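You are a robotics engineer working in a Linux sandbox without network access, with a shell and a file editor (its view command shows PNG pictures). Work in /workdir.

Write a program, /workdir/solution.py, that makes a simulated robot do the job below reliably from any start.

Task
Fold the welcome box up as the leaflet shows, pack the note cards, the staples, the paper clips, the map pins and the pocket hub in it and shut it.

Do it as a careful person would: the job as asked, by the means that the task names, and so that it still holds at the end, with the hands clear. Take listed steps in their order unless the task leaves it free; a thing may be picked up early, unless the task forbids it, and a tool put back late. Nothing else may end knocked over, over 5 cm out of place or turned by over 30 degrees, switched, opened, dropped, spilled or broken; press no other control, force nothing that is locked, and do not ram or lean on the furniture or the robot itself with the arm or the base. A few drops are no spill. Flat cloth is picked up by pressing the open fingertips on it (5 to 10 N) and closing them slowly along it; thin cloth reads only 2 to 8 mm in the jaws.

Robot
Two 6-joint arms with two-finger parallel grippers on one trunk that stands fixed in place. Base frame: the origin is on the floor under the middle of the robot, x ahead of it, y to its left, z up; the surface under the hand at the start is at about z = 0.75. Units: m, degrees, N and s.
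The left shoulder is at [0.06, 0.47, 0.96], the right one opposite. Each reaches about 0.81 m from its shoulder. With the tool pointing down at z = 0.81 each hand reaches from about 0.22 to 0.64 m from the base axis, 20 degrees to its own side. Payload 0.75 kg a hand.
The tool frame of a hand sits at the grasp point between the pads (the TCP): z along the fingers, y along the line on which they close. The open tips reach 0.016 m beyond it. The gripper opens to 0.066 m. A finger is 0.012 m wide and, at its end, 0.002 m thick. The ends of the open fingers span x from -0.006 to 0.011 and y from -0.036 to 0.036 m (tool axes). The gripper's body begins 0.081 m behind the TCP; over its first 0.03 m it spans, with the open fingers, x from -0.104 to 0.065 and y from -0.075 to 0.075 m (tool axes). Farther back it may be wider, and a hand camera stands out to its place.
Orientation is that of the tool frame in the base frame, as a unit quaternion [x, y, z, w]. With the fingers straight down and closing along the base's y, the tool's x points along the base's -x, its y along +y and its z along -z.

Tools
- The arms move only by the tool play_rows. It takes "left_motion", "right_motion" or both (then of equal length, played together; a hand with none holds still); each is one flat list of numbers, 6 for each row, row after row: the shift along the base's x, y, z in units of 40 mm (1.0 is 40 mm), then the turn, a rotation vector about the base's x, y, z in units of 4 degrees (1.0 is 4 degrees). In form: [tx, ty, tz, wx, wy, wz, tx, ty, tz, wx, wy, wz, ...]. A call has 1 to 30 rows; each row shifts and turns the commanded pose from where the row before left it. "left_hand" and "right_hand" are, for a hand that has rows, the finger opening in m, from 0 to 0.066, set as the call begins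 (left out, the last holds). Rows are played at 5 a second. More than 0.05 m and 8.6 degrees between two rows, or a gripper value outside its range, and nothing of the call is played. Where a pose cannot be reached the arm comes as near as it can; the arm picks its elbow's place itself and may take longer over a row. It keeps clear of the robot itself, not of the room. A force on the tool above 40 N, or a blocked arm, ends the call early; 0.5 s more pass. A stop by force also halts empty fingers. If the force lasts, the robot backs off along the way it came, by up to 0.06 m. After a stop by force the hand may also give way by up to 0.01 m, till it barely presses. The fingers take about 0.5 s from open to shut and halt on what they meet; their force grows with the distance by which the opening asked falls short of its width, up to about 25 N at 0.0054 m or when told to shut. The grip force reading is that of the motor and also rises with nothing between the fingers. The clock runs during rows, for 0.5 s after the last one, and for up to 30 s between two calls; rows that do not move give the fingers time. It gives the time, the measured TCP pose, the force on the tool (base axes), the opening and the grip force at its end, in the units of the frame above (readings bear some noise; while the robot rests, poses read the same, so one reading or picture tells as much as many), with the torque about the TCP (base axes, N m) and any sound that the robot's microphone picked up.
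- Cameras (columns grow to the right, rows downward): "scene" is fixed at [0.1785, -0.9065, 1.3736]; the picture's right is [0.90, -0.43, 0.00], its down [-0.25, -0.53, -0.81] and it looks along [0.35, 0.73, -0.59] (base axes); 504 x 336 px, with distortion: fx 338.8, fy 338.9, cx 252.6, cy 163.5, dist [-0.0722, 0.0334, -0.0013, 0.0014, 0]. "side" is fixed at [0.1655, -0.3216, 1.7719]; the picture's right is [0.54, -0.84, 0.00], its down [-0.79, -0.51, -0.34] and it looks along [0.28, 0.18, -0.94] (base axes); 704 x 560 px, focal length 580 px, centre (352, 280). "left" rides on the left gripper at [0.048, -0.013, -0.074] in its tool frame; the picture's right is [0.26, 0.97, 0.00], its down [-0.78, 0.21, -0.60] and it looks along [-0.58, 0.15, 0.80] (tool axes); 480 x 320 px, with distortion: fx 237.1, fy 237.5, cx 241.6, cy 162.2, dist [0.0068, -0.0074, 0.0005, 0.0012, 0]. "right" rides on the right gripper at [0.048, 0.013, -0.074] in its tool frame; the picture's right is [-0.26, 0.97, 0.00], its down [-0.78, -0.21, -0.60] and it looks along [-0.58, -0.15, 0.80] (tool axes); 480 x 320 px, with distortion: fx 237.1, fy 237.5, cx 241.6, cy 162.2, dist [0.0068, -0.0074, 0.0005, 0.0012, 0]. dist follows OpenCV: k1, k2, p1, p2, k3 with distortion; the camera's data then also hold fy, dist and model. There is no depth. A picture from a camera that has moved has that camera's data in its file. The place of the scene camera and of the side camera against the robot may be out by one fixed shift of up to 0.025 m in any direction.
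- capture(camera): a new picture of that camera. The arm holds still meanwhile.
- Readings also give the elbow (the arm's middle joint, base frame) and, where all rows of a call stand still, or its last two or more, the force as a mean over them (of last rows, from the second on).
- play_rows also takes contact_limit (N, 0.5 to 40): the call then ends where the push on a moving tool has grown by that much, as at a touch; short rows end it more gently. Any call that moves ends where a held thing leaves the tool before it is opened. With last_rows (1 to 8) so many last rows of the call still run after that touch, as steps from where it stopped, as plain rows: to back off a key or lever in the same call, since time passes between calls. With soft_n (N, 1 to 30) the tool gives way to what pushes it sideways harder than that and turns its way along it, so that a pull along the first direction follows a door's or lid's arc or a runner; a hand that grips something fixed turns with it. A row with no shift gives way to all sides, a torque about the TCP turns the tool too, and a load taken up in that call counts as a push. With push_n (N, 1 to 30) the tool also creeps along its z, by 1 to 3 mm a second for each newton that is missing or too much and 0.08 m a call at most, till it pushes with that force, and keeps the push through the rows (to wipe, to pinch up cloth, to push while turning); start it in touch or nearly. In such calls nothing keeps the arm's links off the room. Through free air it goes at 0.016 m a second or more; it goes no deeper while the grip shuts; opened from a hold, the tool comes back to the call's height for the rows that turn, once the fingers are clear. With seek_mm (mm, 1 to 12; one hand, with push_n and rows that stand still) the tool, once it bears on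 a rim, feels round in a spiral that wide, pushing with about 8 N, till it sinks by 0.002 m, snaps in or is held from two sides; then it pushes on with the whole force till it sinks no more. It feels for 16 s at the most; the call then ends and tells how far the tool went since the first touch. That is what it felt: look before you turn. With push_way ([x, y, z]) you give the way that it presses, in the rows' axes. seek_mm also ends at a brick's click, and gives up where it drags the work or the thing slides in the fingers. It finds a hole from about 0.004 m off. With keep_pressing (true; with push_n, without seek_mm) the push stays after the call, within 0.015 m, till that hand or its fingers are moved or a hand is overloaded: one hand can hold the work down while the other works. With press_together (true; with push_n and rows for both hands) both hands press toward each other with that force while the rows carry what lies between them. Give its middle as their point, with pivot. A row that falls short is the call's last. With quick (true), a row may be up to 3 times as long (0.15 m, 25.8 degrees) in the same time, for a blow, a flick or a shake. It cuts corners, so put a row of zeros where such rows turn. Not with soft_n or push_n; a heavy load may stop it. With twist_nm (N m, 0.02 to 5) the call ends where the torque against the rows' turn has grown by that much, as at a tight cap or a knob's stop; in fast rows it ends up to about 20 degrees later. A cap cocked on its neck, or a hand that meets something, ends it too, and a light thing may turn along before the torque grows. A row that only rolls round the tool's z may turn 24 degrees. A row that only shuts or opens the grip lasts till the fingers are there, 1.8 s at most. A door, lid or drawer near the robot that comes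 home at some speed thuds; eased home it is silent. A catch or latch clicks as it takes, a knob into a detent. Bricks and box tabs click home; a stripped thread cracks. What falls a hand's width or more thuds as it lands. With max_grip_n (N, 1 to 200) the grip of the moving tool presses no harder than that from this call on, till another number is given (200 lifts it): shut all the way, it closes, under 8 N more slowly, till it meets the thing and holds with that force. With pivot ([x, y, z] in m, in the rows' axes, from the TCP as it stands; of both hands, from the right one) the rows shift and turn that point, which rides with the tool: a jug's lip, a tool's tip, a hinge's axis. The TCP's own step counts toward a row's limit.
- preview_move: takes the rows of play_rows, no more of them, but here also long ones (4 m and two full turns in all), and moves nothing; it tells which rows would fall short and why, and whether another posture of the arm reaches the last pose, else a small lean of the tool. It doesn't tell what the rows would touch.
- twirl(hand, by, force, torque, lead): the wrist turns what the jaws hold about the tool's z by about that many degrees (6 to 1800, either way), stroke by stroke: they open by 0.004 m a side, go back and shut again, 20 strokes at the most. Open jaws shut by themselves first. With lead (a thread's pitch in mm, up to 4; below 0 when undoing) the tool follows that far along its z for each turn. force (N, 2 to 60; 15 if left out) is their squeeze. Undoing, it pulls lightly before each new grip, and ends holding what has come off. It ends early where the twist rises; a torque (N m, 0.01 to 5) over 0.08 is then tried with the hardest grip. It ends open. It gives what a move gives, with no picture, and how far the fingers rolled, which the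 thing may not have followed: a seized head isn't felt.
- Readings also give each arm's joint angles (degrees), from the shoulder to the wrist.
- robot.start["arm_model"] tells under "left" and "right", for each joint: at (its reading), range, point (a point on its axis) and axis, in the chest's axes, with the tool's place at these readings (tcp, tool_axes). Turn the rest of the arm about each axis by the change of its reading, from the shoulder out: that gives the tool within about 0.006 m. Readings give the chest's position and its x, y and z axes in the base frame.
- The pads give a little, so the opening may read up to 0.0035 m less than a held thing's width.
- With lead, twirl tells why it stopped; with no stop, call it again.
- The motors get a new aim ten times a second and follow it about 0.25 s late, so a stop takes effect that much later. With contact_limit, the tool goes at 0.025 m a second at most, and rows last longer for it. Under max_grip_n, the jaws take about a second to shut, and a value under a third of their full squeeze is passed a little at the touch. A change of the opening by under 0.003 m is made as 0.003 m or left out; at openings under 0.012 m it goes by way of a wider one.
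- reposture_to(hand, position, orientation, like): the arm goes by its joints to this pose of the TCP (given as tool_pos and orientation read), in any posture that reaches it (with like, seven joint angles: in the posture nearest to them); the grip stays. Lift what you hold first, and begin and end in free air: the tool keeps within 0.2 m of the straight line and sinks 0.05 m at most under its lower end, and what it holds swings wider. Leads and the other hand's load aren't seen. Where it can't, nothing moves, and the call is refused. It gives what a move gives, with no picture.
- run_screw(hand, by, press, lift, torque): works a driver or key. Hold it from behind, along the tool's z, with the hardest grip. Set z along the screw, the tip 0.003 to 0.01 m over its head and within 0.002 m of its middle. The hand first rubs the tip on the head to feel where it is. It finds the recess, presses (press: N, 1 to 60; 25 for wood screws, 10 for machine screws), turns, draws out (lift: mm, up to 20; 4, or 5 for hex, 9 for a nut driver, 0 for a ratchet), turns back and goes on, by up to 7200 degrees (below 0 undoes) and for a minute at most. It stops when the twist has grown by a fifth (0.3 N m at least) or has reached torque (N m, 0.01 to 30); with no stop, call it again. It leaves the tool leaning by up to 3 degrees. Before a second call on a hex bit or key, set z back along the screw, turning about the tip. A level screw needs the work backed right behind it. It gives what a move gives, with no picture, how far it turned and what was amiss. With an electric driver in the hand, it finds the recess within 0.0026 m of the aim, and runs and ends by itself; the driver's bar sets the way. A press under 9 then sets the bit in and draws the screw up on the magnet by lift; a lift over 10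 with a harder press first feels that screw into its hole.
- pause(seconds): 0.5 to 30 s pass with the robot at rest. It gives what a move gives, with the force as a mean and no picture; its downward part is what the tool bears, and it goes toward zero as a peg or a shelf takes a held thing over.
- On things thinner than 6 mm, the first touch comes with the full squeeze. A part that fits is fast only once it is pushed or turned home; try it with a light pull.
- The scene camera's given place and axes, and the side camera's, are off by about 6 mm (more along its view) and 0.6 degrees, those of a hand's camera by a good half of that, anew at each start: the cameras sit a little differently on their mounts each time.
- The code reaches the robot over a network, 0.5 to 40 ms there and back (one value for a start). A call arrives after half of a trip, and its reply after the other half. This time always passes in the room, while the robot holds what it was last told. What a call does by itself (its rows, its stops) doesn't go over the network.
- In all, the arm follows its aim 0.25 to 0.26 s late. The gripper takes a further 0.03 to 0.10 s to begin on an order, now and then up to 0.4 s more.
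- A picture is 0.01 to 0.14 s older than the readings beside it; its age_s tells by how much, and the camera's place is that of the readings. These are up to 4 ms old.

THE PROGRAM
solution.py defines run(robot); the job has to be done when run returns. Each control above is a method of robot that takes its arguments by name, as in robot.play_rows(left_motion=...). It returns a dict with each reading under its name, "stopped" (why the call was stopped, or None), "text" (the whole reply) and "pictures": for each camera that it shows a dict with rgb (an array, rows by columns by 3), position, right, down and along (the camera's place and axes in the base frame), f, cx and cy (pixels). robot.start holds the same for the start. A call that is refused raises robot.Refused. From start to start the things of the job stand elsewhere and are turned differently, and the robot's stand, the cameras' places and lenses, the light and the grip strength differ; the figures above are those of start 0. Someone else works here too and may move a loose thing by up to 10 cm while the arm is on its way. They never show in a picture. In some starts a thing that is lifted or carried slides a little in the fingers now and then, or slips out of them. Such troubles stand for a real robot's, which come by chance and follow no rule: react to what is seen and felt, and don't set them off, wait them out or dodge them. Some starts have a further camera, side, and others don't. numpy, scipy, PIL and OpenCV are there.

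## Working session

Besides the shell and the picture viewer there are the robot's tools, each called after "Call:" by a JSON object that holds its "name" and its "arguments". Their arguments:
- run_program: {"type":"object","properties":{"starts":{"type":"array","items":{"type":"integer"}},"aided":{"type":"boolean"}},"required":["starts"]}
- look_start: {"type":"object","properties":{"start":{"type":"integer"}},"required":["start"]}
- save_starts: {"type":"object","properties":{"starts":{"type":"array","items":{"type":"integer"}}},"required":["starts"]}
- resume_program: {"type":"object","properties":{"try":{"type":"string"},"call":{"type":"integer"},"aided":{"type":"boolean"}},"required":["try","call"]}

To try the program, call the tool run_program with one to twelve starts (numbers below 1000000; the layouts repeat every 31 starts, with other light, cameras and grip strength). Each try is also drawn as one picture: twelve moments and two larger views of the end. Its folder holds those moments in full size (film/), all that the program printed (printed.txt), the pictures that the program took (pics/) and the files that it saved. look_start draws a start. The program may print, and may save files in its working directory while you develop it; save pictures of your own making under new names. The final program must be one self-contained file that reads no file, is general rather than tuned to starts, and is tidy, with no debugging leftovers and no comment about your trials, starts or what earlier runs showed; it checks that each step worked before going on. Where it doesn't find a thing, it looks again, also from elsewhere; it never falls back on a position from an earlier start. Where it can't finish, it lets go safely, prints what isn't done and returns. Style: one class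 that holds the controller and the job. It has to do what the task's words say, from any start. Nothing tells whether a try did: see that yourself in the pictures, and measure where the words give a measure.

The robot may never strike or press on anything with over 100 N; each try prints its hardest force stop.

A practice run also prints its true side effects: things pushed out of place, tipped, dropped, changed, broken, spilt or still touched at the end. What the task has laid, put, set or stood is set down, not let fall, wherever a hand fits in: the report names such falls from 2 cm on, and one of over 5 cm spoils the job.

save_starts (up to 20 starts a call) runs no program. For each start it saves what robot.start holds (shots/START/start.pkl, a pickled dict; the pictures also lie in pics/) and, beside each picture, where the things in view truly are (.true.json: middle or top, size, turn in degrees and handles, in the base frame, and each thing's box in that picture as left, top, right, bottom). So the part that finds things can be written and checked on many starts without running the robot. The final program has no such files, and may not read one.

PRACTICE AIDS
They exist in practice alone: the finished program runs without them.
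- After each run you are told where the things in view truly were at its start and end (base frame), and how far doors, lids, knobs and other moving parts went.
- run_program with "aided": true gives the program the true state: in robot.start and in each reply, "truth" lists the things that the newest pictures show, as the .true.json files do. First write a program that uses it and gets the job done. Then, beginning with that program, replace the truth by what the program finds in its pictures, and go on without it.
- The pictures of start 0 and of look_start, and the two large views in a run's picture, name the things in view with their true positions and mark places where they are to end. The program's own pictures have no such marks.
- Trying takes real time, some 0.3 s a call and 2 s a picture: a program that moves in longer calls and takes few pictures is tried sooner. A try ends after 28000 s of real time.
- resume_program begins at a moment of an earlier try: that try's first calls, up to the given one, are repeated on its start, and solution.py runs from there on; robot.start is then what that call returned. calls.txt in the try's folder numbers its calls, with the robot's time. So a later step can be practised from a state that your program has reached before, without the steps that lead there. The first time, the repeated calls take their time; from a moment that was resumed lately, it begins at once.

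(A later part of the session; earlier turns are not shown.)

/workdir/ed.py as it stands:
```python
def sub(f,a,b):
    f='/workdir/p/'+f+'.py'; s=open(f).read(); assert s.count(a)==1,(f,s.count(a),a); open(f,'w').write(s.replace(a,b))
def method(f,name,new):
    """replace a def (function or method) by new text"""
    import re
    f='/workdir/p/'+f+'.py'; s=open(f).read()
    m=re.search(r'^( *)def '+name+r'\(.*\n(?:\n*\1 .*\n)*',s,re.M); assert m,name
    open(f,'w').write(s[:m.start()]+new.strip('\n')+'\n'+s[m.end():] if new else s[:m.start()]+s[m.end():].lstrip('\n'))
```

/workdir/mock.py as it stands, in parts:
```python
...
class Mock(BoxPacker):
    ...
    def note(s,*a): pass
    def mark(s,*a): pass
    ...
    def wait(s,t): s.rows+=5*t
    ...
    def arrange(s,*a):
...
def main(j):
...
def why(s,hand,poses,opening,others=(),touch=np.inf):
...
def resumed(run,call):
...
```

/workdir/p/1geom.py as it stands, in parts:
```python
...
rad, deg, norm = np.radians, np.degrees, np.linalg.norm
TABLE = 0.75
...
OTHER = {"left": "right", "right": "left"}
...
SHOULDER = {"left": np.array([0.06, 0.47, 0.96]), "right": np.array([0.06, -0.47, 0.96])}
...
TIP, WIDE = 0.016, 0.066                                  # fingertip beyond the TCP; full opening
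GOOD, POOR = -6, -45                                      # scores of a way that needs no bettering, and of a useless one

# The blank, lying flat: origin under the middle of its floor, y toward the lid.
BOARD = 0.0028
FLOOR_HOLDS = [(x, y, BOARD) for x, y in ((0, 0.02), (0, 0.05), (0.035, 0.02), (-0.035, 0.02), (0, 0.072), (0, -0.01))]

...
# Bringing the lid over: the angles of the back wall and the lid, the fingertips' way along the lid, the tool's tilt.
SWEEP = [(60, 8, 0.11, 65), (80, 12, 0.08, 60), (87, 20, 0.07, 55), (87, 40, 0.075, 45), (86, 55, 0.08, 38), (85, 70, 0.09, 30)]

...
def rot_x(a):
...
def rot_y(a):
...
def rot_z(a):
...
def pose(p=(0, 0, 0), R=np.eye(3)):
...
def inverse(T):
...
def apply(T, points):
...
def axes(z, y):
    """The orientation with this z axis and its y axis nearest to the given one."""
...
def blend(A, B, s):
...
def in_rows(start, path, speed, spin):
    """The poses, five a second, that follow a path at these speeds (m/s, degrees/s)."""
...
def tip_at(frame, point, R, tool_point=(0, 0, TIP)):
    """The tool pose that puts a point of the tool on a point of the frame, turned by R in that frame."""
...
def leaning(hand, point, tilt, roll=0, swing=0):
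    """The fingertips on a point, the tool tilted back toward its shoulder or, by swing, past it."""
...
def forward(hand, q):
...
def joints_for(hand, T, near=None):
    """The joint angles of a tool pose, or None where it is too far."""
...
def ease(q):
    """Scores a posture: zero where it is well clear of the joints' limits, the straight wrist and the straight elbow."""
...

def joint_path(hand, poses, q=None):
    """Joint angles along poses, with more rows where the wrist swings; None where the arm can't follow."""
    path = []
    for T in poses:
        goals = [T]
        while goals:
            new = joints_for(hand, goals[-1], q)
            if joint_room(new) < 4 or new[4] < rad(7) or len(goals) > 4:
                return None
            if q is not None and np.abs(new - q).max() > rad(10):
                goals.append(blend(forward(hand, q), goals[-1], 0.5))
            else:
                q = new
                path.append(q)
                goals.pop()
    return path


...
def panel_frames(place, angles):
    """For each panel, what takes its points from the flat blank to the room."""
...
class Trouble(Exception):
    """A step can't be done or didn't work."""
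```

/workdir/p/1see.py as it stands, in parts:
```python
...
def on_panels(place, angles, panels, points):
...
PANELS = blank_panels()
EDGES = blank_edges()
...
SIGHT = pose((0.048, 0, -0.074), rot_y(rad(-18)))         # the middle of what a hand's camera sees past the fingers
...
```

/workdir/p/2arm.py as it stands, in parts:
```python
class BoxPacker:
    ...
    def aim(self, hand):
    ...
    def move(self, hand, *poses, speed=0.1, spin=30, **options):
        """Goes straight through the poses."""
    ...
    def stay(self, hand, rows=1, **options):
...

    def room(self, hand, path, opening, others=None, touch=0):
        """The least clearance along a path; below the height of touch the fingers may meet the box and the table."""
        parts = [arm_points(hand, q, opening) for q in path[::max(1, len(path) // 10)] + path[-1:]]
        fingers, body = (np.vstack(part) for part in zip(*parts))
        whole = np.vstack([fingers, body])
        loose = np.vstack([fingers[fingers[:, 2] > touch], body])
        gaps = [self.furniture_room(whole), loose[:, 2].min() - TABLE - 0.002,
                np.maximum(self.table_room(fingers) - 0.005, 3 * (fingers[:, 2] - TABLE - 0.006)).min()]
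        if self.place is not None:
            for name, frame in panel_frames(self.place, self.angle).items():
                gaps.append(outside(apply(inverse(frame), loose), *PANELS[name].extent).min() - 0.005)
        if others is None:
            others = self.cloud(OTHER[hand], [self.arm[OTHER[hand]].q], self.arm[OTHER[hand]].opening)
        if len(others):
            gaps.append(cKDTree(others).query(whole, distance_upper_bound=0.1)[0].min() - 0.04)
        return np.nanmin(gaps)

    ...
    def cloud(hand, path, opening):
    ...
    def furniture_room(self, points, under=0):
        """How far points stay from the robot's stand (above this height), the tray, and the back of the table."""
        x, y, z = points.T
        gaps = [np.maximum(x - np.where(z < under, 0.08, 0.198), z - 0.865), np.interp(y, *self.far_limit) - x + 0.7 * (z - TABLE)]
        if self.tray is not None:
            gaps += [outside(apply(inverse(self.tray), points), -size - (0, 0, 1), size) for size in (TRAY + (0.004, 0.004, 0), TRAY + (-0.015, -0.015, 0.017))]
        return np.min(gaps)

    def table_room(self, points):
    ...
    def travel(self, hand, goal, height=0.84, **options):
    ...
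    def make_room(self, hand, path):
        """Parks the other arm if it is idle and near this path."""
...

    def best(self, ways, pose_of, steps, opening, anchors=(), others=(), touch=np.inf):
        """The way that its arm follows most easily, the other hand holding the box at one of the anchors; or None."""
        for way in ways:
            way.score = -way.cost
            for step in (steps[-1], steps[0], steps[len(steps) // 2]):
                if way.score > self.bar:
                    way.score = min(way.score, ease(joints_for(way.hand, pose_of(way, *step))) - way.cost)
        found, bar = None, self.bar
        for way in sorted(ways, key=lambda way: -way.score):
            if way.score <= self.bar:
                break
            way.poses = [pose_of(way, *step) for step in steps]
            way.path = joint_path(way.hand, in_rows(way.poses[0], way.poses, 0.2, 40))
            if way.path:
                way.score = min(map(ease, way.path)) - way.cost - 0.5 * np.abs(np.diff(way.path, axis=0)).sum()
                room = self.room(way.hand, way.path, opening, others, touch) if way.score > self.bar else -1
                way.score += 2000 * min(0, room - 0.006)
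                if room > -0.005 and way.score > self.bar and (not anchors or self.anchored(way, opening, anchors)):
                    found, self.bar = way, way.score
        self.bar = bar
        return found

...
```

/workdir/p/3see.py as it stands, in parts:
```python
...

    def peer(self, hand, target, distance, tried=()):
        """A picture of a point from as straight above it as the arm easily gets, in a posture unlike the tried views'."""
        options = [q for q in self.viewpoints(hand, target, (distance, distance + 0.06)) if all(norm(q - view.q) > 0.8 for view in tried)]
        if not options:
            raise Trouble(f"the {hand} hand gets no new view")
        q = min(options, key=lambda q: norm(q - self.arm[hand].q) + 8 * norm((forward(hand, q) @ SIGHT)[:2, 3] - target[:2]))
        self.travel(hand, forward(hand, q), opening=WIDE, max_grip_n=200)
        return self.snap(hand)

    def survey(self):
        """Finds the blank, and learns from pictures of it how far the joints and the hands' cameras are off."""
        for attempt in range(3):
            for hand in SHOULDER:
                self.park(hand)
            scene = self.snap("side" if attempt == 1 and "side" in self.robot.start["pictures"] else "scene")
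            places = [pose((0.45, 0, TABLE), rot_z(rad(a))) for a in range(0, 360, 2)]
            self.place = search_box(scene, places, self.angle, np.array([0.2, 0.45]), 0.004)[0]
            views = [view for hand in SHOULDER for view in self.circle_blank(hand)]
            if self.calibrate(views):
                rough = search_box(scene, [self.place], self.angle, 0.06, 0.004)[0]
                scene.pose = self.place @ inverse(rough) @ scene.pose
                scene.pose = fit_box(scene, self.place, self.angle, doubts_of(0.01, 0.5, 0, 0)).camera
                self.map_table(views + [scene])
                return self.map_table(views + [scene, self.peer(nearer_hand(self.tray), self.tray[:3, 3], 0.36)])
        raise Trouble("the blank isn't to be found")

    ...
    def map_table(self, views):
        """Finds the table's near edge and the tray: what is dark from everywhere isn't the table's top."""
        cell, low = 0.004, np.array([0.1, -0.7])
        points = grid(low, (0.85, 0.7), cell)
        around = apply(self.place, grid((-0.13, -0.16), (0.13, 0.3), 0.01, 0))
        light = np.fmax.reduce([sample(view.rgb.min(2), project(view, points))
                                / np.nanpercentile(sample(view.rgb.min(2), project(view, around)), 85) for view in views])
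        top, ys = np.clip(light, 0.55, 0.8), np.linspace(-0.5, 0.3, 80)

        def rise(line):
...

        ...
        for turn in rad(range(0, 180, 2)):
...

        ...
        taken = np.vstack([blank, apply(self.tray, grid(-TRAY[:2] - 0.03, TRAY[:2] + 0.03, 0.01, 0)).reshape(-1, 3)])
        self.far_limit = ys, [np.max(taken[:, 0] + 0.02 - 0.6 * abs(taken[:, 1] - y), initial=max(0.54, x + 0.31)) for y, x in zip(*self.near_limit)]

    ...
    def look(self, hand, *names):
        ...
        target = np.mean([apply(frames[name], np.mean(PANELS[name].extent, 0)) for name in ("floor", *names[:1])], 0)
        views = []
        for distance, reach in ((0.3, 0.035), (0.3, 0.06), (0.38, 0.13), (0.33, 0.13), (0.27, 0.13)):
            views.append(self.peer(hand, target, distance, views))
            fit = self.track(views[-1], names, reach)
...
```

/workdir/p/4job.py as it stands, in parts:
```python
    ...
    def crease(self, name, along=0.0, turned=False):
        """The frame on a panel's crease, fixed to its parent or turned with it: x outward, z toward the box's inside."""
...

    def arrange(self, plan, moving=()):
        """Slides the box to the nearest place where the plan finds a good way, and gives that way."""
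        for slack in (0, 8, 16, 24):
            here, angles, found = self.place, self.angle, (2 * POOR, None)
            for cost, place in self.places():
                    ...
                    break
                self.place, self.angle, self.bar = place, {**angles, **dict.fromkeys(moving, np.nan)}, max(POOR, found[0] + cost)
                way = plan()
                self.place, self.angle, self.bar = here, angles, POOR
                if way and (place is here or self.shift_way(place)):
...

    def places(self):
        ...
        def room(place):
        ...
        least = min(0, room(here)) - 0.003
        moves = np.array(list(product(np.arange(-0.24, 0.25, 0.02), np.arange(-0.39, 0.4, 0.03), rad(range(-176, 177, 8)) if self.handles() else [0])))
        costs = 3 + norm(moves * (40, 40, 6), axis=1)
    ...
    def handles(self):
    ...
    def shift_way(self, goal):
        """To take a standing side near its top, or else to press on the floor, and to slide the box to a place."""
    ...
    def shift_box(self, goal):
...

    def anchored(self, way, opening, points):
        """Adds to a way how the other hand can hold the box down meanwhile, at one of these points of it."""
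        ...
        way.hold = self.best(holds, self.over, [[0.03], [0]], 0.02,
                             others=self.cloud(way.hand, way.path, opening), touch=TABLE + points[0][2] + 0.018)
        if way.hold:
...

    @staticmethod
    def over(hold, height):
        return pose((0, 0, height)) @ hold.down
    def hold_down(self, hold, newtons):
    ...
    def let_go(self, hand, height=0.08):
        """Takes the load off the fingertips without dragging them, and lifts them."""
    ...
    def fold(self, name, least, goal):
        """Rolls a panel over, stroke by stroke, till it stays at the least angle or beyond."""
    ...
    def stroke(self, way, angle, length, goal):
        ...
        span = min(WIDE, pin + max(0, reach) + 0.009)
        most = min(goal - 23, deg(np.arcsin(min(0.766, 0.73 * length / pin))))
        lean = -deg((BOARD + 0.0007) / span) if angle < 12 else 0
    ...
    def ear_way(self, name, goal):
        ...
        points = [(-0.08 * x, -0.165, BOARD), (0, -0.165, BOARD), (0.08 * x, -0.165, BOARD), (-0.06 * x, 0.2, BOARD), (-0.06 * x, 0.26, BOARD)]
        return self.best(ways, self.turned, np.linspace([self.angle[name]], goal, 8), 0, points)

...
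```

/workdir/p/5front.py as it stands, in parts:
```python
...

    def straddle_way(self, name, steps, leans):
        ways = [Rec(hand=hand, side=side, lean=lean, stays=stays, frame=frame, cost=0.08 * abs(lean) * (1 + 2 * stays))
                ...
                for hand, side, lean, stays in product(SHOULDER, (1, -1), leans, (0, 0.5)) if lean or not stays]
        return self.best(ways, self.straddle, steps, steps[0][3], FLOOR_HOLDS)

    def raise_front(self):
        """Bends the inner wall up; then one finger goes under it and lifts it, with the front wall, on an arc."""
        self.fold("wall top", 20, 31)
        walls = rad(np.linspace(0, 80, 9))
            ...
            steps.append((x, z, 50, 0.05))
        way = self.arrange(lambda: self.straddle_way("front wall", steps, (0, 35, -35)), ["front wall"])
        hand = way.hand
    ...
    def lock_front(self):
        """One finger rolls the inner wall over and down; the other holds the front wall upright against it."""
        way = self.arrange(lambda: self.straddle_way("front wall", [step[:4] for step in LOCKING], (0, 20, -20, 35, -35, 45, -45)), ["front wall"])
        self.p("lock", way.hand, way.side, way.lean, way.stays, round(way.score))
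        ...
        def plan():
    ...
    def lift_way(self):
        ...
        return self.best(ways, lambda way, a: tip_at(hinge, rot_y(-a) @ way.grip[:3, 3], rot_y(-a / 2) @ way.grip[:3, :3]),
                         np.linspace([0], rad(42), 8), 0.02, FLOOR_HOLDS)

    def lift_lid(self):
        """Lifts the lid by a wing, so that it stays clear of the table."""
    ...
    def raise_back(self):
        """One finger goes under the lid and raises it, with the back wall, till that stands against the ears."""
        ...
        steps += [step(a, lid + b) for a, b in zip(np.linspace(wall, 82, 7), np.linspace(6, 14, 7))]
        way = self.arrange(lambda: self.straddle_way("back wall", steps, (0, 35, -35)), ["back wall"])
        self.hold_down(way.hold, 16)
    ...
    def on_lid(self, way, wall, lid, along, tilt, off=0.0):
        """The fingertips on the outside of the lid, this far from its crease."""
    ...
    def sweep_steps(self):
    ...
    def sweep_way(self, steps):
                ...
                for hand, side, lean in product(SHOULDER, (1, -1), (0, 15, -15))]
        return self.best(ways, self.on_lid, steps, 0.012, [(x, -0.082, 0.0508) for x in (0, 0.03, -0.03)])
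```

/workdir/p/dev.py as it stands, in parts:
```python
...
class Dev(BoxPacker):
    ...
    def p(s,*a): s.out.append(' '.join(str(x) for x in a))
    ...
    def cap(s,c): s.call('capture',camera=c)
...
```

View /workdir/v/a.png

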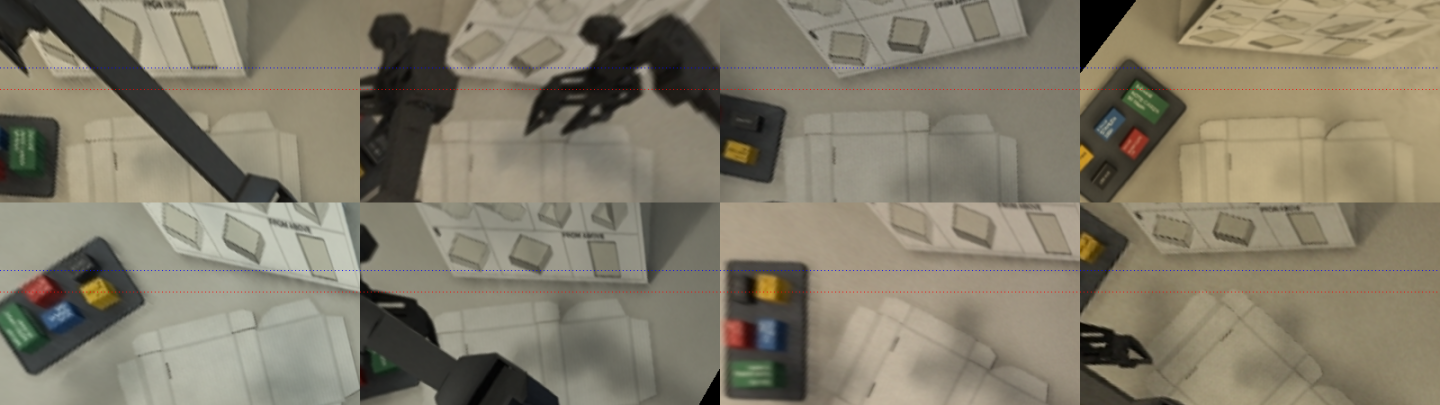

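```bash
cd /workdir && cat > t21.py <<'E'
from mock import *
m=resumed('079_start20',764)
o=m.hold_down
def hd(h,n):
    a=dict(m.angle); m.angle.update({'back wall':72,'lid':14}); print(h.hand,apply(inverse(m.place),h.down[:3,3]),m.place[:3,:3].T@h.down[:3,2]); why(m,h.hand,h.poses,0.02,touch=TABLE+.02); m.angle=a; o(h,n)
m.hold_down=hd; m.raise_back(); print(m.out)
E
OMP_NUM_THREADS=1 python3 t21.py
python3 - <<'E'
from ed import *
sub('4job',"most = min(goal - 23, deg(np.arcsin(min(0.766, 0.73 * length / pin))))","most = deg(np.arcsin(min(0.766, 0.73 * length / pin)))")
sub('5front','self.fold("wall top", 20, 31)','self.fold("wall top", 20, 40)')
sub('3see',"taken[:, 0] + 0.02 - 0.6 * abs(taken[:, 1] - y), initial=max(0.54, x + 0.31))","taken[:, 0] + 0.03 - 0.6 * abs(taken[:, 1] - y), initial=max(0.555, x + 0.33))")
sub('2arm',"np.where(z < under, 0.08, 0.198), z - 0.865)","np.where(z < under, 0.08, 0.193), z - 0.86)")
sub('4job',"np.arange(-0.24, 0.25, 0.02)","np.arange(-0.24, 0.25, 0.015)")
sub('2arm',"def room(self, hand, path, opening, others=None, touch=0):","def room(self, hand, path, opening, others=None, touch=0, angles=()):")
sub('2arm',"panel_frames(self.place, self.angle).items():\n                gaps","panel_frames(self.place, self.angle | dict(angles)).items():\n                gaps")
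sub('2arm',"def best(self, ways, pose_of, steps, opening, anchors=(), others=(), touch=np.inf):","def best(self, ways, pose_of, steps, opening, anchors=(), moves=(), others=(), touch=np.inf, angles=()):")
sub('2arm',"room = self.room(way.hand, way.path, opening, others, touch) if","room = self.room(way.hand, way.path, opening, others, touch, angles or dict.fromkeys(moves, np.nan)) if")
sub('2arm',"self.anchored(way, opening, anchors)","self.anchored(way, opening, anchors, moves)")
sub('4job',"def anchored(self, way, opening, points):","def anchored(self, way, opening, points, angles):")
sub('4job',"touch=TABLE + points[0][2] + 0.018)","touch=TABLE + points[0][2] + 0.018, angles=angles)")
sub('4job',"def arrange(self, plan, moving=()):","def arrange(self, plan):")
sub('4job',"here, angles, found = self.place, self.angle, (2 * POOR, None)","here, found = self.place, (2 * POOR, None)")
sub('4job',"self.place, self.angle, self.bar = place, {**angles, **dict.fromkeys(moving, np.nan)}, max(POOR, found[0] + cost)","self.place, self.bar = place, max(POOR, found[0] + cost)")
sub('4job',"self.place, self.angle, self.bar = here, angles, POOR","self.place, self.bar = here, POOR")
sub('5front',"def straddle_way(self, name, steps, leans):","def straddle_way(self, name, steps, leans, moves):")
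sub('5front',"steps[0][3], FLOOR_HOLDS)","steps[0][3], FLOOR_HOLDS, moves)")
sub('5front','(0, 35, -35)), ["front wall"])','(0, 35, -35), {"front wall": 80, "wall top": 55}))')
sub('5front','45, -45)), ["front wall"])','45, -45), {"front wall": 90, "wall top": 90}))')
sub('5front','(0, 35, -35)), ["back wall"])','(0, 35, -35), {"back wall": 85, "lid": lid + 16}))')
sub('1geom',"(0, 0.072), (0, -0.01))]","(0, 0.072), (0, -0.01), (0, -0.025))]")
sub('3see','''def peer(self, hand, target, distance, tried=()):
        """A picture of a point from as straight above it as the arm easily gets, in a posture unlike the tried views'."""''','''def peer(self, hand, target, distance, above, tried=()):
        """A picture of a point from as nearly above another as the arm easily gets, in a posture unlike the tried views'."""''')
sub('3see',"(forward(hand, q) @ SIGHT)[:2, 3] - target[:2]))","(forward(hand, q) @ SIGHT)[:2, 3] - above[:2]))")
sub('3see',"self.tray[:3, 3], 0.36)","self.tray[:3, 3], 0.36, self.tray[:3, 3])")
sub('3see',"        views = []\n        for distance","        above = apply(self.crease(names[0], 0, True), (0.04 if \"ear\" in names[0] else 0.17, 0, 0)) if names else target\n        views = []\n        for distance")
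sub('3see',"self.peer(hand, target, distance, views)","self.peer(hand, target, distance, above, views)")
E
rm v/map*.pkl; OMP_NUM_THREADS=1 python3 t21.py
cat > m1.py <<'E'
from mock import *
def job(d):
    for k in PANELS:
        if k not in('floor','back wall','lid'): d.angle[k]=90.
    d.out.append('L'); d.lift_lid(); d.out.append('B'); d.raise_back()
main(job)
E
time OMP_NUM_THREADS=1 python3 m1.py 0 6 8 11 17 20 22 30
```

```text
left [0.0129 0.0194 0.0187] [-0.8083  0.0351 -0.5878]
{'back wall': -1, 'lid': 3, 'right side': 2, 'right back ear': 4, 'right lid wing': -6} jr 10 q5 32.0 q3 65.0 swing 14.0
['', 'r17']
left [ 0.0107 -0.0248  0.02  ] [-0.6691 -0.0097 -0.7431]
{'wall top': 3, 'inner wall': 4, 'right side': 4, 'right front ear': 7} jr 14 q5 32.0 q3 66.0 swing 13.0
['', 'r12']
0:(35,-19,152) L >(35,-16,168) r22 B >(35,-7,176) r16 T126 cpu311
6:(34,-10,184) L >(34,-7,184) r4 B r19 T118 cpu364
Still running in the background as job /tmp/bash_jobs.1000/b7d00b036d8f (pid 9060).
```

```bash
cd /workdir && kill -- -$(cat /tmp/bash_jobs.1000/b7d00b036d8f/pid); python3 - <<'E'
from ed import *
method('2arm','best','''
    def rated(self, ways, pose_of, steps, opening, touch, angles, spread):
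        """The ways that their arms follow with ease and room, best first, down to a spread of scores."""
        for way in ways:
            way.score = -way.cost
            for step in (steps[-1], steps[0], steps[len(steps) // 2]):
                if way.score > self.bar:
                    way.score = min(way.score, ease(joints_for(way.hand, pose_of(way, *step))) - way.cost)
        found, bar = [], self.bar
        for way in sorted(ways, key=lambda way: -way.score):
            if way.score <= bar:
                break
            way.poses = [pose_of(way, *step) for step in steps]
            way.path = joint_path(way.hand, in_rows(way.poses[0], way.poses, 0.2, 40))
            if way.path:
                way.score = min(map(ease, way.path)) - way.cost - 0.5 * np.abs(np.diff(way.path, axis=0)).sum()
                way.score += tightness(self.room(way.hand, way.path, opening, (), touch, angles)) if way.score > bar else 0
                if way.score > bar:
                    way.cloud, bar = self.cloud(way.hand, way.path, opening), max(bar, way.score - spread)
                    found.append(way)
        return sorted(found, key=lambda way: -way.score)

    def best(self, ways, pose_of, steps, opening, anchors=(), moves=()):
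        """The best way or None; with anchors, also how the other hand holds the box at one while panels move to these angles."""
        ways = self.rated(ways, pose_of, steps, opening, np.inf, dict.fromkeys(moves, np.nan), 8 if anchors else 0)
        if not ways or not anchors:
            return ways[0] if ways else None
        holds = [Rec(hand=hand, cost=0.05 * tilt + 0.4 * i,
                     down=leaning(hand, apply(self.place, point) + (0, 0, 0.008 * np.sin(rad(tilt))), tilt, 0, swing))
                 for hand, (i, point), tilt, swing in product(sorted({OTHER[way.hand] for way in ways}), enumerate(anchors),
                                                              (10, 30, 42, 54), (0, -30, 30, -60, 60))]
        found, bar = None, self.bar
        for way, hold in product(ways, self.rated(holds, self.over, [[0.03], [0]], 0.02, TABLE + anchors[0][2] + 0.018, moves, 12)):
            score = min(way.score, hold.score)
            if hold.hand != way.hand and score > bar:
                score += tightness(cKDTree(hold.cloud).query(way.cloud, distance_upper_bound=0.05)[0].min() - 0.04)
                if score > bar:
                    found, bar = Rec(**vars(way) | dict(hold=hold, score=score)), score
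        return found
''')
method('4job','anchored','')
sub('1geom','''def joint_path(''','''def tightness(room):
    """Scores a clearance: zero where it is ample."""
    return 2000 * min(0, room - 0.005) if room > -0.004 else -np.inf


def joint_path(''')
method('4job','arrange','''
    def arrange(self, plan):
        """Slides the box to the nearest place where the plan finds a good way, and gives that way."""
        for slack in (0, 8, 16, 24):
            place, way = self.search_places(plan, slack, 1.8) or self.search_places(plan, slack, 0.7) or (None, None)
            if place is self.place:
                self.make_room(way.hand, way.path)
                return way
            if place is None:
                break
            self.shift_box(place)
        raise Trouble("there is no place where the hands get at the box")
''')
method('4job','places','''
    def search_places(self, plan, slack, stride):
        """Tries the places that the box can be slid to, nearest first, skipping those within a stride of a bad one."""
        here, rim = self.place, on_panels(pose(), self.angle, EDGES.panel[::3], EDGES.middle[::3])

        def room(place):
            return min(self.furniture_room(apply(place, rim), TABLE + 0.02) - 0.01,
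                       self.table_room(apply(place, [(0, -0.08, 0), (0, 0.08, 0)])).min() - 0.045)

        moves = np.array(list(product(np.arange(-16, 17) * 0.015, np.arange(-13, 14) * 0.03, rad(range(-176, 177, 8)) if self.handles() else [0])))
        moves = moves[np.argsort(norm(moves * SHIFT_COST, axis=1))]
        least, skip, found, best = min(0, room(here)), np.zeros(len(moves), bool), None, 2 * POOR
        for i, (x, y, turn) in enumerate(moves):
            cost = 3 + norm(moves[i] * SHIFT_COST) if i else 0
            if GOOD - slack - cost <= best:
                break
            place = pose((x, y, 0)) @ here @ pose(R=rot_z(turn)) if i else here
            if skip[i] or room(place) < least or any(room(blend(here, place, s)) < least - 0.003 for s in np.linspace(0.1, 0.9, 7)):
                continue
            cost += 300 * max(0, -room(place)) * (i > 0)
            self.place, self.bar = place, max(POOR, best + cost - 4)
            way = plan()
            self.place, self.bar = here, POOR
            if not way or (i and not self.shift_way(place)):
                skip |= norm((moves - moves[i]) * SHIFT_COST, axis=1) < stride
            elif (score := min(way.score + slack * (i == 0), GOOD - slack) - cost) > best:
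                found, best = (place, way), score
            else:
                skip |= norm((moves - moves[i]) * SHIFT_COST, axis=1) < 0.6 * stride
        return found
''')
sub('1geom',"\n# The blank, lying","SHIFT_COST = (40, 40, 6)                                  # off the score for sliding the box, per m and per radian\n\n# The blank, lying")
E
time OMP_NUM_THREADS=1 timeout 560 python3 m1.py 0 6 8 11 17 20 22 30
```

```text
0:(35,-19,152) L >(35,-7,184) r3 B r21 T114 cpu10
6:(34,-10,184) L r9 B >(32,-4,184) r21 T117 cpu13
8:(52,-32,163) L >(34,-17,171) r21 B r27 T115 cpu25
11:(48,-32,31) L >(53,-8,79) l8 B >(44,-5,159) r20 T130 cpu27
17:(42,-27,352) L >(36,-18,344) l7 B >(37,-18,344) l15 T128 cpu10
20:(48,-19,179) L >(41,-7,163) r4 B >(36,-7,179) r19 T135 cpu15
22:(48,-19,180) L >(42,-7,164) r6 B r26 T117 cpu13
30:(33,-7,180) L r3 B >(38,-1,180) r14 T119 cpu10
real	1m5.578s
user	2m3.569s
sys	0m0.222s
```

```bash
cd /workdir
cat > p/x.py <<'E'
STATE=('079_start20',764)
def job(d):
    d.raise_back(); d.mark('back')
    steps=d.sweep_steps()
    way=d.arrange(lambda: d.sweep_way(steps)); h=way.hand; d.p(h,way.lean,way.side,way.score); d.mark('arr')
    d.hold_down(way.hold,12); d.verbose='scene'
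    d.travel(h,way.poses[0],0.95,opening=0.012,max_grip_n=200)
    for T,s in zip(way.poses[1:],steps[1:]):
        d.move(h,T,speed=0.05); d.note(h,str(np.round(s,2)))
    d.let_go(way.hold.hand); d.verbose='other'; d.note(h,'free')
    for s,f in (((87,78,.1,25),0),((88,84,.11,22),2),((90,89,.12,20),5),((90,90,.125,20),10),((90,90,.125,20),22)):
        d.move(h,d.on_lid(way,*s),speed=0.03,force=(0,0,-f)); d.note(h,str(s))
    d.wait(3); d.let_go(h,0.03); d.note(h,'off')
E
./mk
```

```text
(no output)
```

Call:
{"name": "resume_program", "arguments": {"try": "079_start20", "call": 764, "aided": true}}

```text
start 20: the program ran to its end; ended at 1840 s after 75 calls; force stops 0; side effects: kit box lid is still touched; picture: runs/080_start20/film.png
truly, at the start (base frame, m): welcome box middle [0.481, -0.191, 0.751], turned 179.0 degrees; note cards middle [0.42, 0.151, 0.763], turned 70.0 degrees; welcome box inside top [0.481, -0.193, 0.753], turned 179.0 degrees; staples middle [0.489, 0.092, 0.762], turned 155.0 degrees; paper clips middle [0.512, 0.153, 0.764], turned 160.0 degrees; map pins middle [0.577, 0.051, 0.764], turned 153.0 degrees; pocket hub middle [0.601, 0.114, 0.762], turned 159.0 degrees; goods tray middle [0.51, 0.113, 0.754], turned 67.0 degrees; welcome box right front ear middle [0.359, -0.081, 0.751], turned to -0.0 degrees (shut 90.0, open 0.0); welcome box right side middle [0.356, -0.188, 0.751], turned to 0.0 degrees (shut 90.0, open 0.0); welcome box inner wall middle [0.485, -0.031, 0.751], turned to -0.0 degrees (shut 90.0, open 0.0); welcome box wall top middle [0.485, -0.058, 0.751], turned to -0.0 degrees (shut 90.0, open 0.0); welcome box right back ear middle [0.354, -0.293, 0.751], turned to 0.0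 degrees (shut 90.0, open 0.0); welcome box front wall middle [0.484, -0.085, 0.751], turned to -0.0 degrees (shut 90.0, open 0.0); welcome box back wall middle [0.479, -0.297, 0.751], turned to -0.0 degrees (shut 90.0, open 0.0); welcome box right lid wing middle [0.361, -0.398, 0.751], turned to 0.0 degrees (shut 90.0, open 0.0)
truly, at the end (base frame, m): welcome box middle [0.485, -0.066, 0.751], turned 163.0 degrees; note cards middle [0.42, 0.151, 0.763], turned 71.0 degrees; staples middle [0.49, 0.093, 0.762], turned 156.0 degrees; paper clips middle [0.513, 0.155, 0.764], turned 161.0 degrees; map pins middle [0.578, 0.053, 0.764], turned 154.0 degrees; pocket hub middle [0.602, 0.116, 0.762], turned 160.0 degrees; welcome box lid middle [0.481, -0.08, 0.828], turned to 72.8 degrees (shut 90.0, open 0.0); welcome box lid flap middle [0.508, 0.006, 0.856], turned to 24.5 degrees (shut 90.0, open 0.0); welcome box left lid wing middle [0.574, -0.099, 0.813], turned to 97.2 degrees (shut 90.0, open 0.0); welcome box back wall middle [0.46, -0.146, 0.776], turned to 84.9 degrees (shut 90.0, open 0.0); welcome box right lid wing middle [0.393, -0.042, 0.813], turned to 96.3 degrees (shut 90.0, open 0.0); welcome box wall top middle [0.509, 0.009, 0.799], turned to 92.3 degrees (shut 90.0, open 0.0); welcome box inner wall middle [0.508, 0.006, 0.776], turned to 86.8 degrees (shut 90.0, open 0.0); welcome box front wall middle [0.51, 0.012, 0.776], turned to 89.4 degrees (shut 90.0, open 0.0); welcome box left back ear middle [0.533, -0.163, 0.775], turned to 89.5 degrees (shut 90.0, open 0.0); welcome box left side middle [0.582, -0.096, 0.776], turned to 90.0 degrees (shut 90.0, open 0.0)
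truly, parts that move: welcome box right front ear turns from 90 (shut) to 0 (open) degrees: -0 at the start, -0 to 90.1 on the way, 89.6 at the end; welcome box right side turns from 90 (shut) to 0 (open) degrees: 0 at the start, 0 to 91.6 on the way, 91.6 at the end; welcome box inner wall turns from 90 (shut) to 0 (open) degrees: -0 at the start, -1.3 to 108 on the way, 86.8 at the end; welcome box wall top turns from 90 (shut) to 0 (open) degrees: -0 at the start, -0 to 98.3 on the way, 92.3 at the end; welcome box right back ear turns from 90 (shut) to 0 (open) degrees: 0 at the start, 0 to 91 on the way, 90.7 at the end; welcome box front wall turns from 90 (shut) to 0 (open) degrees: -0 at the start, -1.1 to 90.6 on the way, 89.4 at the end; welcome box back wall turns from 90 (shut) to 0 (open) degrees: -0 at the start, -0.4 to 90.6 on the way, 84.9 at the end; welcome box right lid wing turns from 90 (shut) to 0 (open) degrees: 0 at the start, 0 to 163.3 on the way, 96.3 at the end
```

```bash
cd /workdir && ./o
```

```text
== 080_start20
779 look r UNSURE 46 0.71 err -0.9 1.3 0.3 @.435 -.085 154 rs=92
781 r @.435 -.085 154 
MARK back 781 t 1740.0
shift to [ 0.489 -0.148] 171
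791 r @.496 -.145 170 bw=37
shift to [ 0.459 -0.119] 163
800 r @.467 -.116 162 
right 0 -1 -16.59699795523343
MARK arr 800 t 1786.2
812 [36.97 0.82 0.13 70. 0.01] e 2 0 -1 F 3 0 2 op 12.5 0 @.466 -.116 162 
814 [60. 8. 0.11 65. ] e 1 0 -1 F 0 1 -3 op 12.5 0 @.467 -.116 162 l=3
816 [80. 12. 0.08 60. ] e -1 1 -2 F 2 3 1 op 12.5 0 @.467 -.116 162 bw=83 l=5
818 [87. 20. 0.07 55. ] e -2 3 -1 F 2 4 1 op 12.5 0 @.467 -.116 162 tilt1 bw=91 l=11
820 [87. 40. 0.08 45. ] e -4 3 -2 F 3 6 0 op 12.5 0 @.467 -.116 162 tilt3 l=32
822 [86. 55. 0.08 38. ] e -4 3 -1 F 2 6 2 op 12.5 1 @.467 -.116 162 tilt4 l=49
824 [85. 70. 0.09 30. ] e -4 2 -1 F 2 5 2 op 12.5 0 @.467 -.116 162 tilt2 l=65
826 free e -8 -2 9 F 1 8 11 op 12.3 0 @.476 -.106 162 l=55 lf=54
828 (87, 78, 0.1, 25) e -2 -2 0 F 2 5 1 op 12.5 0 @.473 -.097 163 l=71 lf=43
830 (88, 84, 0.11, 22) e -2 2 -3 F 2 5 2 op 12.5 0 @.475 -.092 163 l=81
832 (90, 89, 0.12, 20) e -4 3 3 F 4 8 8 op 12.5 0 @.48 -.081 163 l=86 lf=31
834 (90, 90, 0.125, 20) e -5 5 3 F 4 9 15 op 12.5 0 @.482 -.079 163 lf=17
836 (90, 90, 0.125, 20) e -5 5 2 F -1 1 25 op 12.5 0 @.482 -.079 163 l=89 lf=-1
839 off e -4 0 0 F 0 1 -2 op 12.5 0 @.485 -.066 163 bw=85 l=73 lf=24 lbe=90
real 144 cpu 14 sim 1839.6 calls 839
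```

```bash
cd /workdir && python3 - <<'E'
from ed import *
method('2arm','best','''
    def best(self, ways, pose_of, steps, opening, holds=(), moves=()):
        """The best way or None; with holds, also the one for the other hand while panels move to these angles."""
        ways = self.rated(ways, pose_of, steps, opening, np.inf, dict.fromkeys(moves, np.nan), 8 if holds else 0)
        if not ways or not holds:
            return ways[0] if ways else None
        holds = self.rated([hold for hold in holds if any(way.hand != hold.hand for way in ways)], self.over,
                           [[0.03], [0]], 0.02, holds[0].down[2, 3] + 0.002, moves, 12)
        found, bar = None, self.bar
        for way, hold in product(ways, holds):
            score = min(way.score, hold.score)
            if hold.hand != way.hand and score > bar:
                score += tightness(cKDTree(hold.cloud).query(way.cloud, distance_upper_bound=0.05)[0].min() - 0.04)
                if score > bar:
                    found, bar = Rec(**vars(way) | dict(hold=hold, score=score)), score
        return found
''')
sub('4job','''    @staticmethod
    def over(''','''    def holds_at(self, points):
        """The ways in which a hand could hold the box down at one of these points of it."""
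        return [Rec(hand=hand, down=leaning(hand, point + (0, 0, 0.008 * np.sin(rad(tilt))), tilt, 0, swing), cost=0.05 * tilt + 0.4 * i)
                for hand, (i, point), tilt, swing in product(SHOULDER, enumerate(apply(self.place, points)), (10, 30, 42, 54), (0, -30, 30, -60, 60))]

    @staticmethod
    def over(''')
sub('4job',"goal, 8), 0, points)","goal, 8), 0, self.holds_at(points))")
sub('5front',"steps[0][3], FLOOR_HOLDS, moves)","steps[0][3], self.holds_at(FLOOR_HOLDS), moves)")
sub('5front',"0.02, FLOOR_HOLDS)","0.02, self.holds_at(FLOOR_HOLDS))")
sub('5front',"        return self.best(ways, self.on_lid, steps, 0.012, [(x, -0.082, 0.0508) for x in (0, 0.03, -0.03)])",
'''        ramps = [Rec(hand=hand, cost=0.3 * abs(tilt - 30) + 0.05 * abs(lean),
                     down=tip_at(self.place, (x, -0.076, 0.0507), rot_x(rad(tilt)) @ rot_y(rad(lean)) @ axes((0, 0, -1), (side, 0, 0)), (0.0025 - 0.0055 * side, 0, TIP)))
                 for hand, x, tilt, lean, side in product(SHOULDER, (0, 0.04, -0.04), (24, 30, 36), (0, 15, -15), (1, -1))]
        return self.best(ways, self.on_lid, steps, 0.012, ramps)''')
sub('1geom',"SWEEP = [(60, 8, 0.11, 65), (80, 12, 0.08, 60), (87, 20, 0.07, 55), (87, 40, 0.075, 45), (86, 55, 0.08, 38), (85, 70, 0.09, 30)]",
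 "SWEEP = [(60, 4, 0.11, 65), (82, 6, 0.08, 60), (90, 15, 0.07, 55), (90, 35, 0.07, 47), (90, 52, 0.075, 42), (90, 66, 0.085, 38),\n         (90, 74, 0.095, 35), (90, 81, 0.1, 33)]")
E
cat > p/x.py <<'E'
STATE=('080_start20',781)
def job(d):
    steps=d.sweep_steps()
    way=d.arrange(lambda: d.sweep_way(steps)); h=way.hand; o=way.hold.hand; d.p(h,way.lean,way.side,way.score,d.place[:3,:3].T@way.hold.down[:3,:3]); d.mark('arr')
    d.hold_down(way.hold,12); d.verbose='other'; d.note(o,'ramp')
    d.travel(h,way.poses[0],0.95,opening=0.012,max_grip_n=200)
    for T,s in zip(way.poses[1:],steps[1:]):
        d.move(h,T,speed=0.05)
        if s[1]>50: d.note(h,str(np.round(s,2)))
    d.cap('scene'); d.note(o,'ramp'); d.stay(o,3,force=(0,0,0))
    d.move(o,pose(d.place[:3,:3]@(0,-0.035,0.025))@d.aim(o),speed=0.03); d.note(h,'free')
    for s,f in (((90,86,.115,30),2),((90,90,.125,28),5),((90,90,.125,28),10),((90,90,.125,28),22)):
        d.move(h,d.on_lid(way,*s),speed=0.03,force=(0,0,-f)); d.note(h,str(s))
    d.wait(3); d.let_go(h,0.03); d.note(h,'off')
E
./mk
```

```text
(no output)
```

Call:
{"name": "resume_program", "arguments": {"try": "080_start20", "call": 781, "aided": true}}

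```text
start 20: the program ran to its end; ended at 1770 s after 10 calls; force stops 0; side effects: none; picture: runs/081_start20/film.png
truly, at the start (base frame, m): welcome box middle [0.481, -0.191, 0.751], turned 179.0 degrees; note cards middle [0.42, 0.151, 0.763], turned 70.0 degrees; welcome box inside top [0.481, -0.193, 0.753], turned 179.0 degrees; staples middle [0.489, 0.092, 0.762], turned 155.0 degrees; paper clips middle [0.512, 0.153, 0.764], turned 160.0 degrees; map pins middle [0.577, 0.051, 0.764], turned 153.0 degrees; pocket hub middle [0.601, 0.114, 0.762], turned 159.0 degrees; goods tray middle [0.51, 0.113, 0.754], turned 67.0 degrees; welcome box right front ear middle [0.359, -0.081, 0.751], turned to -0.0 degrees (shut 90.0, open 0.0); welcome box right side middle [0.356, -0.188, 0.751], turned to 0.0 degrees (shut 90.0, open 0.0); welcome box inner wall middle [0.485, -0.031, 0.751], turned to -0.0 degrees (shut 90.0, open 0.0); welcome box wall top middle [0.485, -0.058, 0.751], turned to -0.0 degrees (shut 90.0, open 0.0); welcome box right back ear middle [0.354, -0.293, 0.751], turned to 0.0 degrees (shut 90.0, open 0.0); welcome box front wall middle [0.484, -0.085, 0.751], turned to -0.0 degrees (shut 90.0, open 0.0); welcome box back wall middle [0.479, -0.297, 0.751], turned to -0.0 degrees (shut 90.0, open 0.0); welcome box right lid wing middle [0.361, -0.398, 0.751], turned to 0.0 degrees (shut 90.0, open 0.0)
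truly, at the end (base frame, m): welcome box middle [0.495, -0.085, 0.751], turned 154.0 degrees; note cards middle [0.42, 0.151, 0.763], turned 71.0 degrees; welcome box inside top [0.494, -0.087, 0.753], turned 154.0 degrees; staples middle [0.49, 0.093, 0.762], turned 156.0 degrees; paper clips middle [0.513, 0.155, 0.764], turned 161.0 degrees; map pins middle [0.578, 0.053, 0.764], turned 154.0 degrees; pocket hub middle [0.602, 0.116, 0.762], turned 160.0 degrees; welcome box wall top middle [0.529, -0.014, 0.799], turned to 92.4 degrees (shut 90.0, open 0.0); welcome box right side middle [0.404, -0.041, 0.776], turned to 91.6 degrees (shut 90.0, open 0.0); welcome box right back ear middle [0.394, -0.123, 0.775], turned to 90.7 degrees (shut 90.0, open 0.0); welcome box inner wall middle [0.527, -0.018, 0.776], turned to 86.8 degrees (shut 90.0, open 0.0); welcome box front wall middle [0.53, -0.011, 0.776], turned to 89.4 degrees (shut 90.0, open 0.0); welcome box right lid wing middle [0.334, -0.199, 0.843], turned to 96.3 degrees (shut 90.0, open 0.0); welcome box back wall middle [0.451, -0.176, 0.766], turned to 37.1 degrees (shut 90.0, open 0.0); welcome box lid middle [0.416, -0.248, 0.826], turned to -0.2 degrees (shut 90.0, open 0.0); welcome box left back ear middle [0.528, -0.187, 0.775], turned to 90.9 degrees (shut 90.0, open 0.0)
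truly, parts that move: welcome box right front ear turns from 90 (shut) to 0 (open) degrees: -0 at the start, -0 to -0 on the way, -0 at the end; welcome box right side turns from 90 (shut) to 0 (open) degrees: 0 at the start, 0 to 91.6 on the way, 91.6 at the end; welcome box inner wall turns from 90 (shut) to 0 (open) degrees: -0 at the start, -0 to 86.8 on the way, 86.8 at the end; welcome box wall top turns from 90 (shut) to 0 (open) degrees: -0 at the start, -0 to 92.4 on the way, 92.4 at the end; welcome box right back ear turns from 90 (shut) to 0 (open) degrees: 0 at the start, 0 to 90.7 on the way, 90.7 at the end; welcome box front wall turns from 90 (shut) to 0 (open) degrees: -0 at the start, -0 to 89.4 on the way, 89.4 at the end; welcome box back wall turns from 90 (shut) to 0 (open) degrees: -0 at the start, -0 to 83.3 on the way, 37.1 at the end; welcome box right lid wing turns from 90 (shut) to 0 (open) degrees: 0 at the start, 0 to 96.3 on the way, 96.3 at the end
```

```bash
cd /workdir && ./o
```

```text
== 081_start20
shift to [ 0.489 -0.088] 155
791 r fw-3 @.495 -.085 154 bw=37
EXC Trouble('there is no place where the hands get at the box') job:1402 arrange:955
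real 77 cpu 57 sim 1769.5 calls 791
```

```bash
cd /workdir && cat > t21.py <<'E'
from mock import *
m=resumed('080_start20',781); steps=m.sweep_steps(); print(np.round(steps[:2],2)); m.angle['back wall']=np.nan
for x,y,a in ((.435,-.085,154),(.40,-.07,165),(.36,-.07,180),(.35,-.15,160)):
    m.place=pose((x,y,TABLE),rot_z(rad(a))); print(x,y,a)
    w=Rec(hand='right',frame=m.crease('back wall'),side=-1,lean=0)
    why(m,'right',[m.on_lid(w,*s) for s in steps],0.012)
    print([int(deg(joints_for('right',m.on_lid(w,*s))[4])) for s in steps],[int(deg(joints_for('right',m.on_lid(w,*s))[2])) for s in steps])
    for lean in (0,15,-15):
        d=tip_at(m.place, (0.04, -0.076, 0.0507), rot_x(rad(30)) @ rot_y(rad(lean)) @ axes((0, 0, -1), (1, 0, 0)), (-0.003, 0, TIP))
        why(m,'left',[pose((0,0,.03))@d,d],0.02,touch=d[2,3]+.002)
print(m.place[:3,:3].T@d[:3,:3])
E
OMP_NUM_THREADS=1 python3 t21.py
```

```text
[[36.97  0.82  0.18 70.    0.03]
 [36.97  0.82  0.13 70.    0.01]]
0.435 -0.085 154
nopath [[-19, 14, 159, 94, 69, -172], [36, 18, 119, 91, 20, -112], [42, 32, 96, 30, 24, -47]]
[69, -68, -49, -37, -28, 20, 18, 19, 22, 24] [158, 155, 146, 134, 127, 119, 112, 105, 99, 96]
{} jr 16 q5 66.0 q3 54.0 swing 10.0
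{} jr 26 q5 40.0 q3 76.0 swing 12.0
nopath [None, None, None]
0.4 -0.07 165
{} jr 7 q5 25.0 q3 98.0 swing 405.0
[71, 68, 54, 43, 35, 27, 25, 25, 26, 27] [147, 146, 141, 132, 126, 118, 112, 106, 101, 98]
{} jr 29 q5 48.0 q3 80.0 swing 12.0
{} jr 35 q5 25.0 q3 94.0 swing 17.0
{} jr 19 q5 71.0 q3 61.0 swing 9.0
0.36 -0.07 180
{} jr 18 q5 33.0 q3 102.0 swing 313.0
[79, 73, 64, 53, 46, 39, 35, 33, 33, 33] [128, 130, 130, 126, 122, 117, 112, 107, 104, 101]
{} jr 37 q5 30.0 q3 96.0 swing 16.0
{} jr 22 q5 13.0 q3 104.0 swing 10.0
{} jr 31 q5 50.0 q3 85.0 swing 12.0
0.35 -0.15 160
nopath [[-49, 14, 155, 58, 75, -171], [31, 5, 140, 100, 28, -130], [42, 18, 122, 55, 18, -78]]
[75, 70, 60, 47, -38, 27, 22, 19, 18, 18] [155, 158, 158, 151, 146, 139, 134, 128, 124, 121]
{} jr 21 q5 52.0 q3 65.0 swing 11.0
{} jr 29 q5 29.0 q3 81.0 swing 13.0
{} jr 8 q5 78.0 q3 38.0 swing 9.0
[[-0.      0.9659  0.2588]
 [ 0.866  -0.1294  0.483 ]
 [ 0.5     0.2241 -0.8365]]
```

```bash
cd /workdir && python3 - <<'E'
from ed import *
sub('5front',"0.012, ramps)",'0.012, ramps, {"back wall": 90, "lid": 55})')
E
./mk; cat > m1.py <<'E'
from mock import *
def job(d):
    for k in PANELS:
        if k not in('floor','back wall','lid'): d.angle[k]=90.
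    d.angle['back wall']=38.; steps=d.sweep_steps()
    way=d.arrange(lambda: d.sweep_way(steps)); d.hold_down(way.hold,12); d.travel(way.hand,way.poses[0],0.95,opening=0.012)
main(job)
E
OMP_NUM_THREADS=1 timeout 500 python3 m1.py 0 6 8 11 17 20 22 30
```

```text
0:(35,-19,152) >(36,-16,168) r8 T44 cpu2
6:(34,-10,184) r8 T26 cpu0
8:(52,-32,163) >(42,-20,187) r8 T47 cpu6
11:(48,-32,31) >(39,-11,351) l7 T49 cpu9
17:(42,-27,352) >(42,-6,352) l8 T54 cpu8
20:(48,-19,179) >(47,-16,187) r8 T46 cpu2
22:(48,-19,180) >(48,-16,196) r8 T47 cpu3
30:(33,-7,180) r8 T27 cpu0
```

Call:
{"name": "resume_program", "arguments": {"try": "080_start20", "call": 781, "aided": true}}

```text
start 20: the program ran to its end; ended at 1790 s after 39 calls; force stops 0; side effects: kit tray was pushed out of place; kit box lid is still touched; picture: runs/082_start20/film.png
truly, at the start (base frame, m): welcome box middle [0.481, -0.191, 0.751], turned 179.0 degrees; note cards middle [0.42, 0.151, 0.763], turned 70.0 degrees; welcome box inside top [0.481, -0.193, 0.753], turned 179.0 degrees; staples middle [0.489, 0.092, 0.762], turned 155.0 degrees; paper clips middle [0.512, 0.153, 0.764], turned 160.0 degrees; map pins middle [0.577, 0.051, 0.764], turned 153.0 degrees; pocket hub middle [0.601, 0.114, 0.762], turned 159.0 degrees; goods tray middle [0.51, 0.113, 0.754], turned 67.0 degrees; welcome box right front ear middle [0.359, -0.081, 0.751], turned to -0.0 degrees (shut 90.0, open 0.0); welcome box right side middle [0.356, -0.188, 0.751], turned to 0.0 degrees (shut 90.0, open 0.0); welcome box inner wall middle [0.485, -0.031, 0.751], turned to -0.0 degrees (shut 90.0, open 0.0); welcome box wall top middle [0.485, -0.058, 0.751], turned to -0.0 degrees (shut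 90.0, open 0.0); welcome box right back ear middle [0.354, -0.293, 0.751], turned to 0.0 degrees (shut 90.0, open 0.0); welcome box front wall middle [0.484, -0.085, 0.751], turned to -0.0 degrees (shut 90.0, open 0.0); welcome box back wall middle [0.479, -0.297, 0.751], turned to -0.0 degrees (shut 90.0, open 0.0); welcome box right lid wing middle [0.361, -0.398, 0.751], turned to 0.0 degrees (shut 90.0, open 0.0)
truly, at the end (base frame, m): welcome box middle [0.486, 0.027, 0.798], turned 161.0 degrees; note cards middle [0.434, 0.211, 0.763], turned 74.0 degrees; welcome box inside top [0.486, 0.026, 0.8], turned 161.0 degrees; staples middle [0.506, 0.157, 0.762], turned 159.0 degrees; paper clips middle [0.526, 0.221, 0.764], turned 164.0 degrees; map pins middle [0.596, 0.122, 0.764], turned 157.0 degrees; pocket hub middle [0.617, 0.187, 0.762], turned 163.0 degrees; welcome box back wall middle [0.464, -0.038, 0.869], turned to 52.2 degrees (shut 90.0, open 0.0); welcome box right side middle [0.395, 0.073, 0.818], turned to 91.6 degrees (shut 90.0, open 0.0); welcome box right back ear middle [0.4, 0.003, 0.862], turned to 90.7 degrees (shut 90.0, open 0.0); welcome box left back ear middle [0.54, -0.045, 0.862], turned to 90.8 degrees (shut 90.0, open 0.0); welcome box inner wall middle [0.51, 0.098, 0.775], turned to 86.8 degrees (shut 90.0, open 0.0); welcome box wall top middle [0.515, 0.114, 0.792], turned to 92.4 degrees (shut 90.0, open 0.0); welcome box front wall middle [0.512, 0.103, 0.771], turned to 89.4 degrees (shut 90.0, open 0.0); welcome box lid middle [0.462, -0.041, 0.969], turned to 0.8 degrees (shut 90.0, open 0.0); welcome box left side middle [0.586, 0.007, 0.818], turned to 90.0 degrees (shut 90.0, open 0.0)
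truly, parts that move: welcome box right front ear turns from 90 (shut) to 0 (open) degrees: -0 at the start, -0 to 89.6 on the way, 89.6 at the end; welcome box right side turns from 90 (shut) to 0 (open) degrees: 0 at the start, 0 to 91.6 on the way, 91.6 at the end; welcome box inner wall turns from 90 (shut) to 0 (open) degrees: -0 at the start, -0 to 86.8 on the way, 86.8 at the end; welcome box wall top turns from 90 (shut) to 0 (open) degrees: -0 at the start, -0 to 92.4 on the way, 92.4 at the end; welcome box right back ear turns from 90 (shut) to 0 (open) degrees: 0 at the start, 0 to 90.7 on the way, 90.7 at the end; welcome box front wall turns from 90 (shut) to 0 (open) degrees: -0 at the start, -0 to 89.4 on the way, 89.4 at the end; welcome box back wall turns from 90 (shut) to 0 (open) degrees: -0 at the start, -0 to 67.1 on the way, 52.2 at the end; welcome box right lid wing turns from 90 (shut) to 0 (open) degrees: 0 at the start, 0 to 96.3 on the way, 96.3 at the end
```

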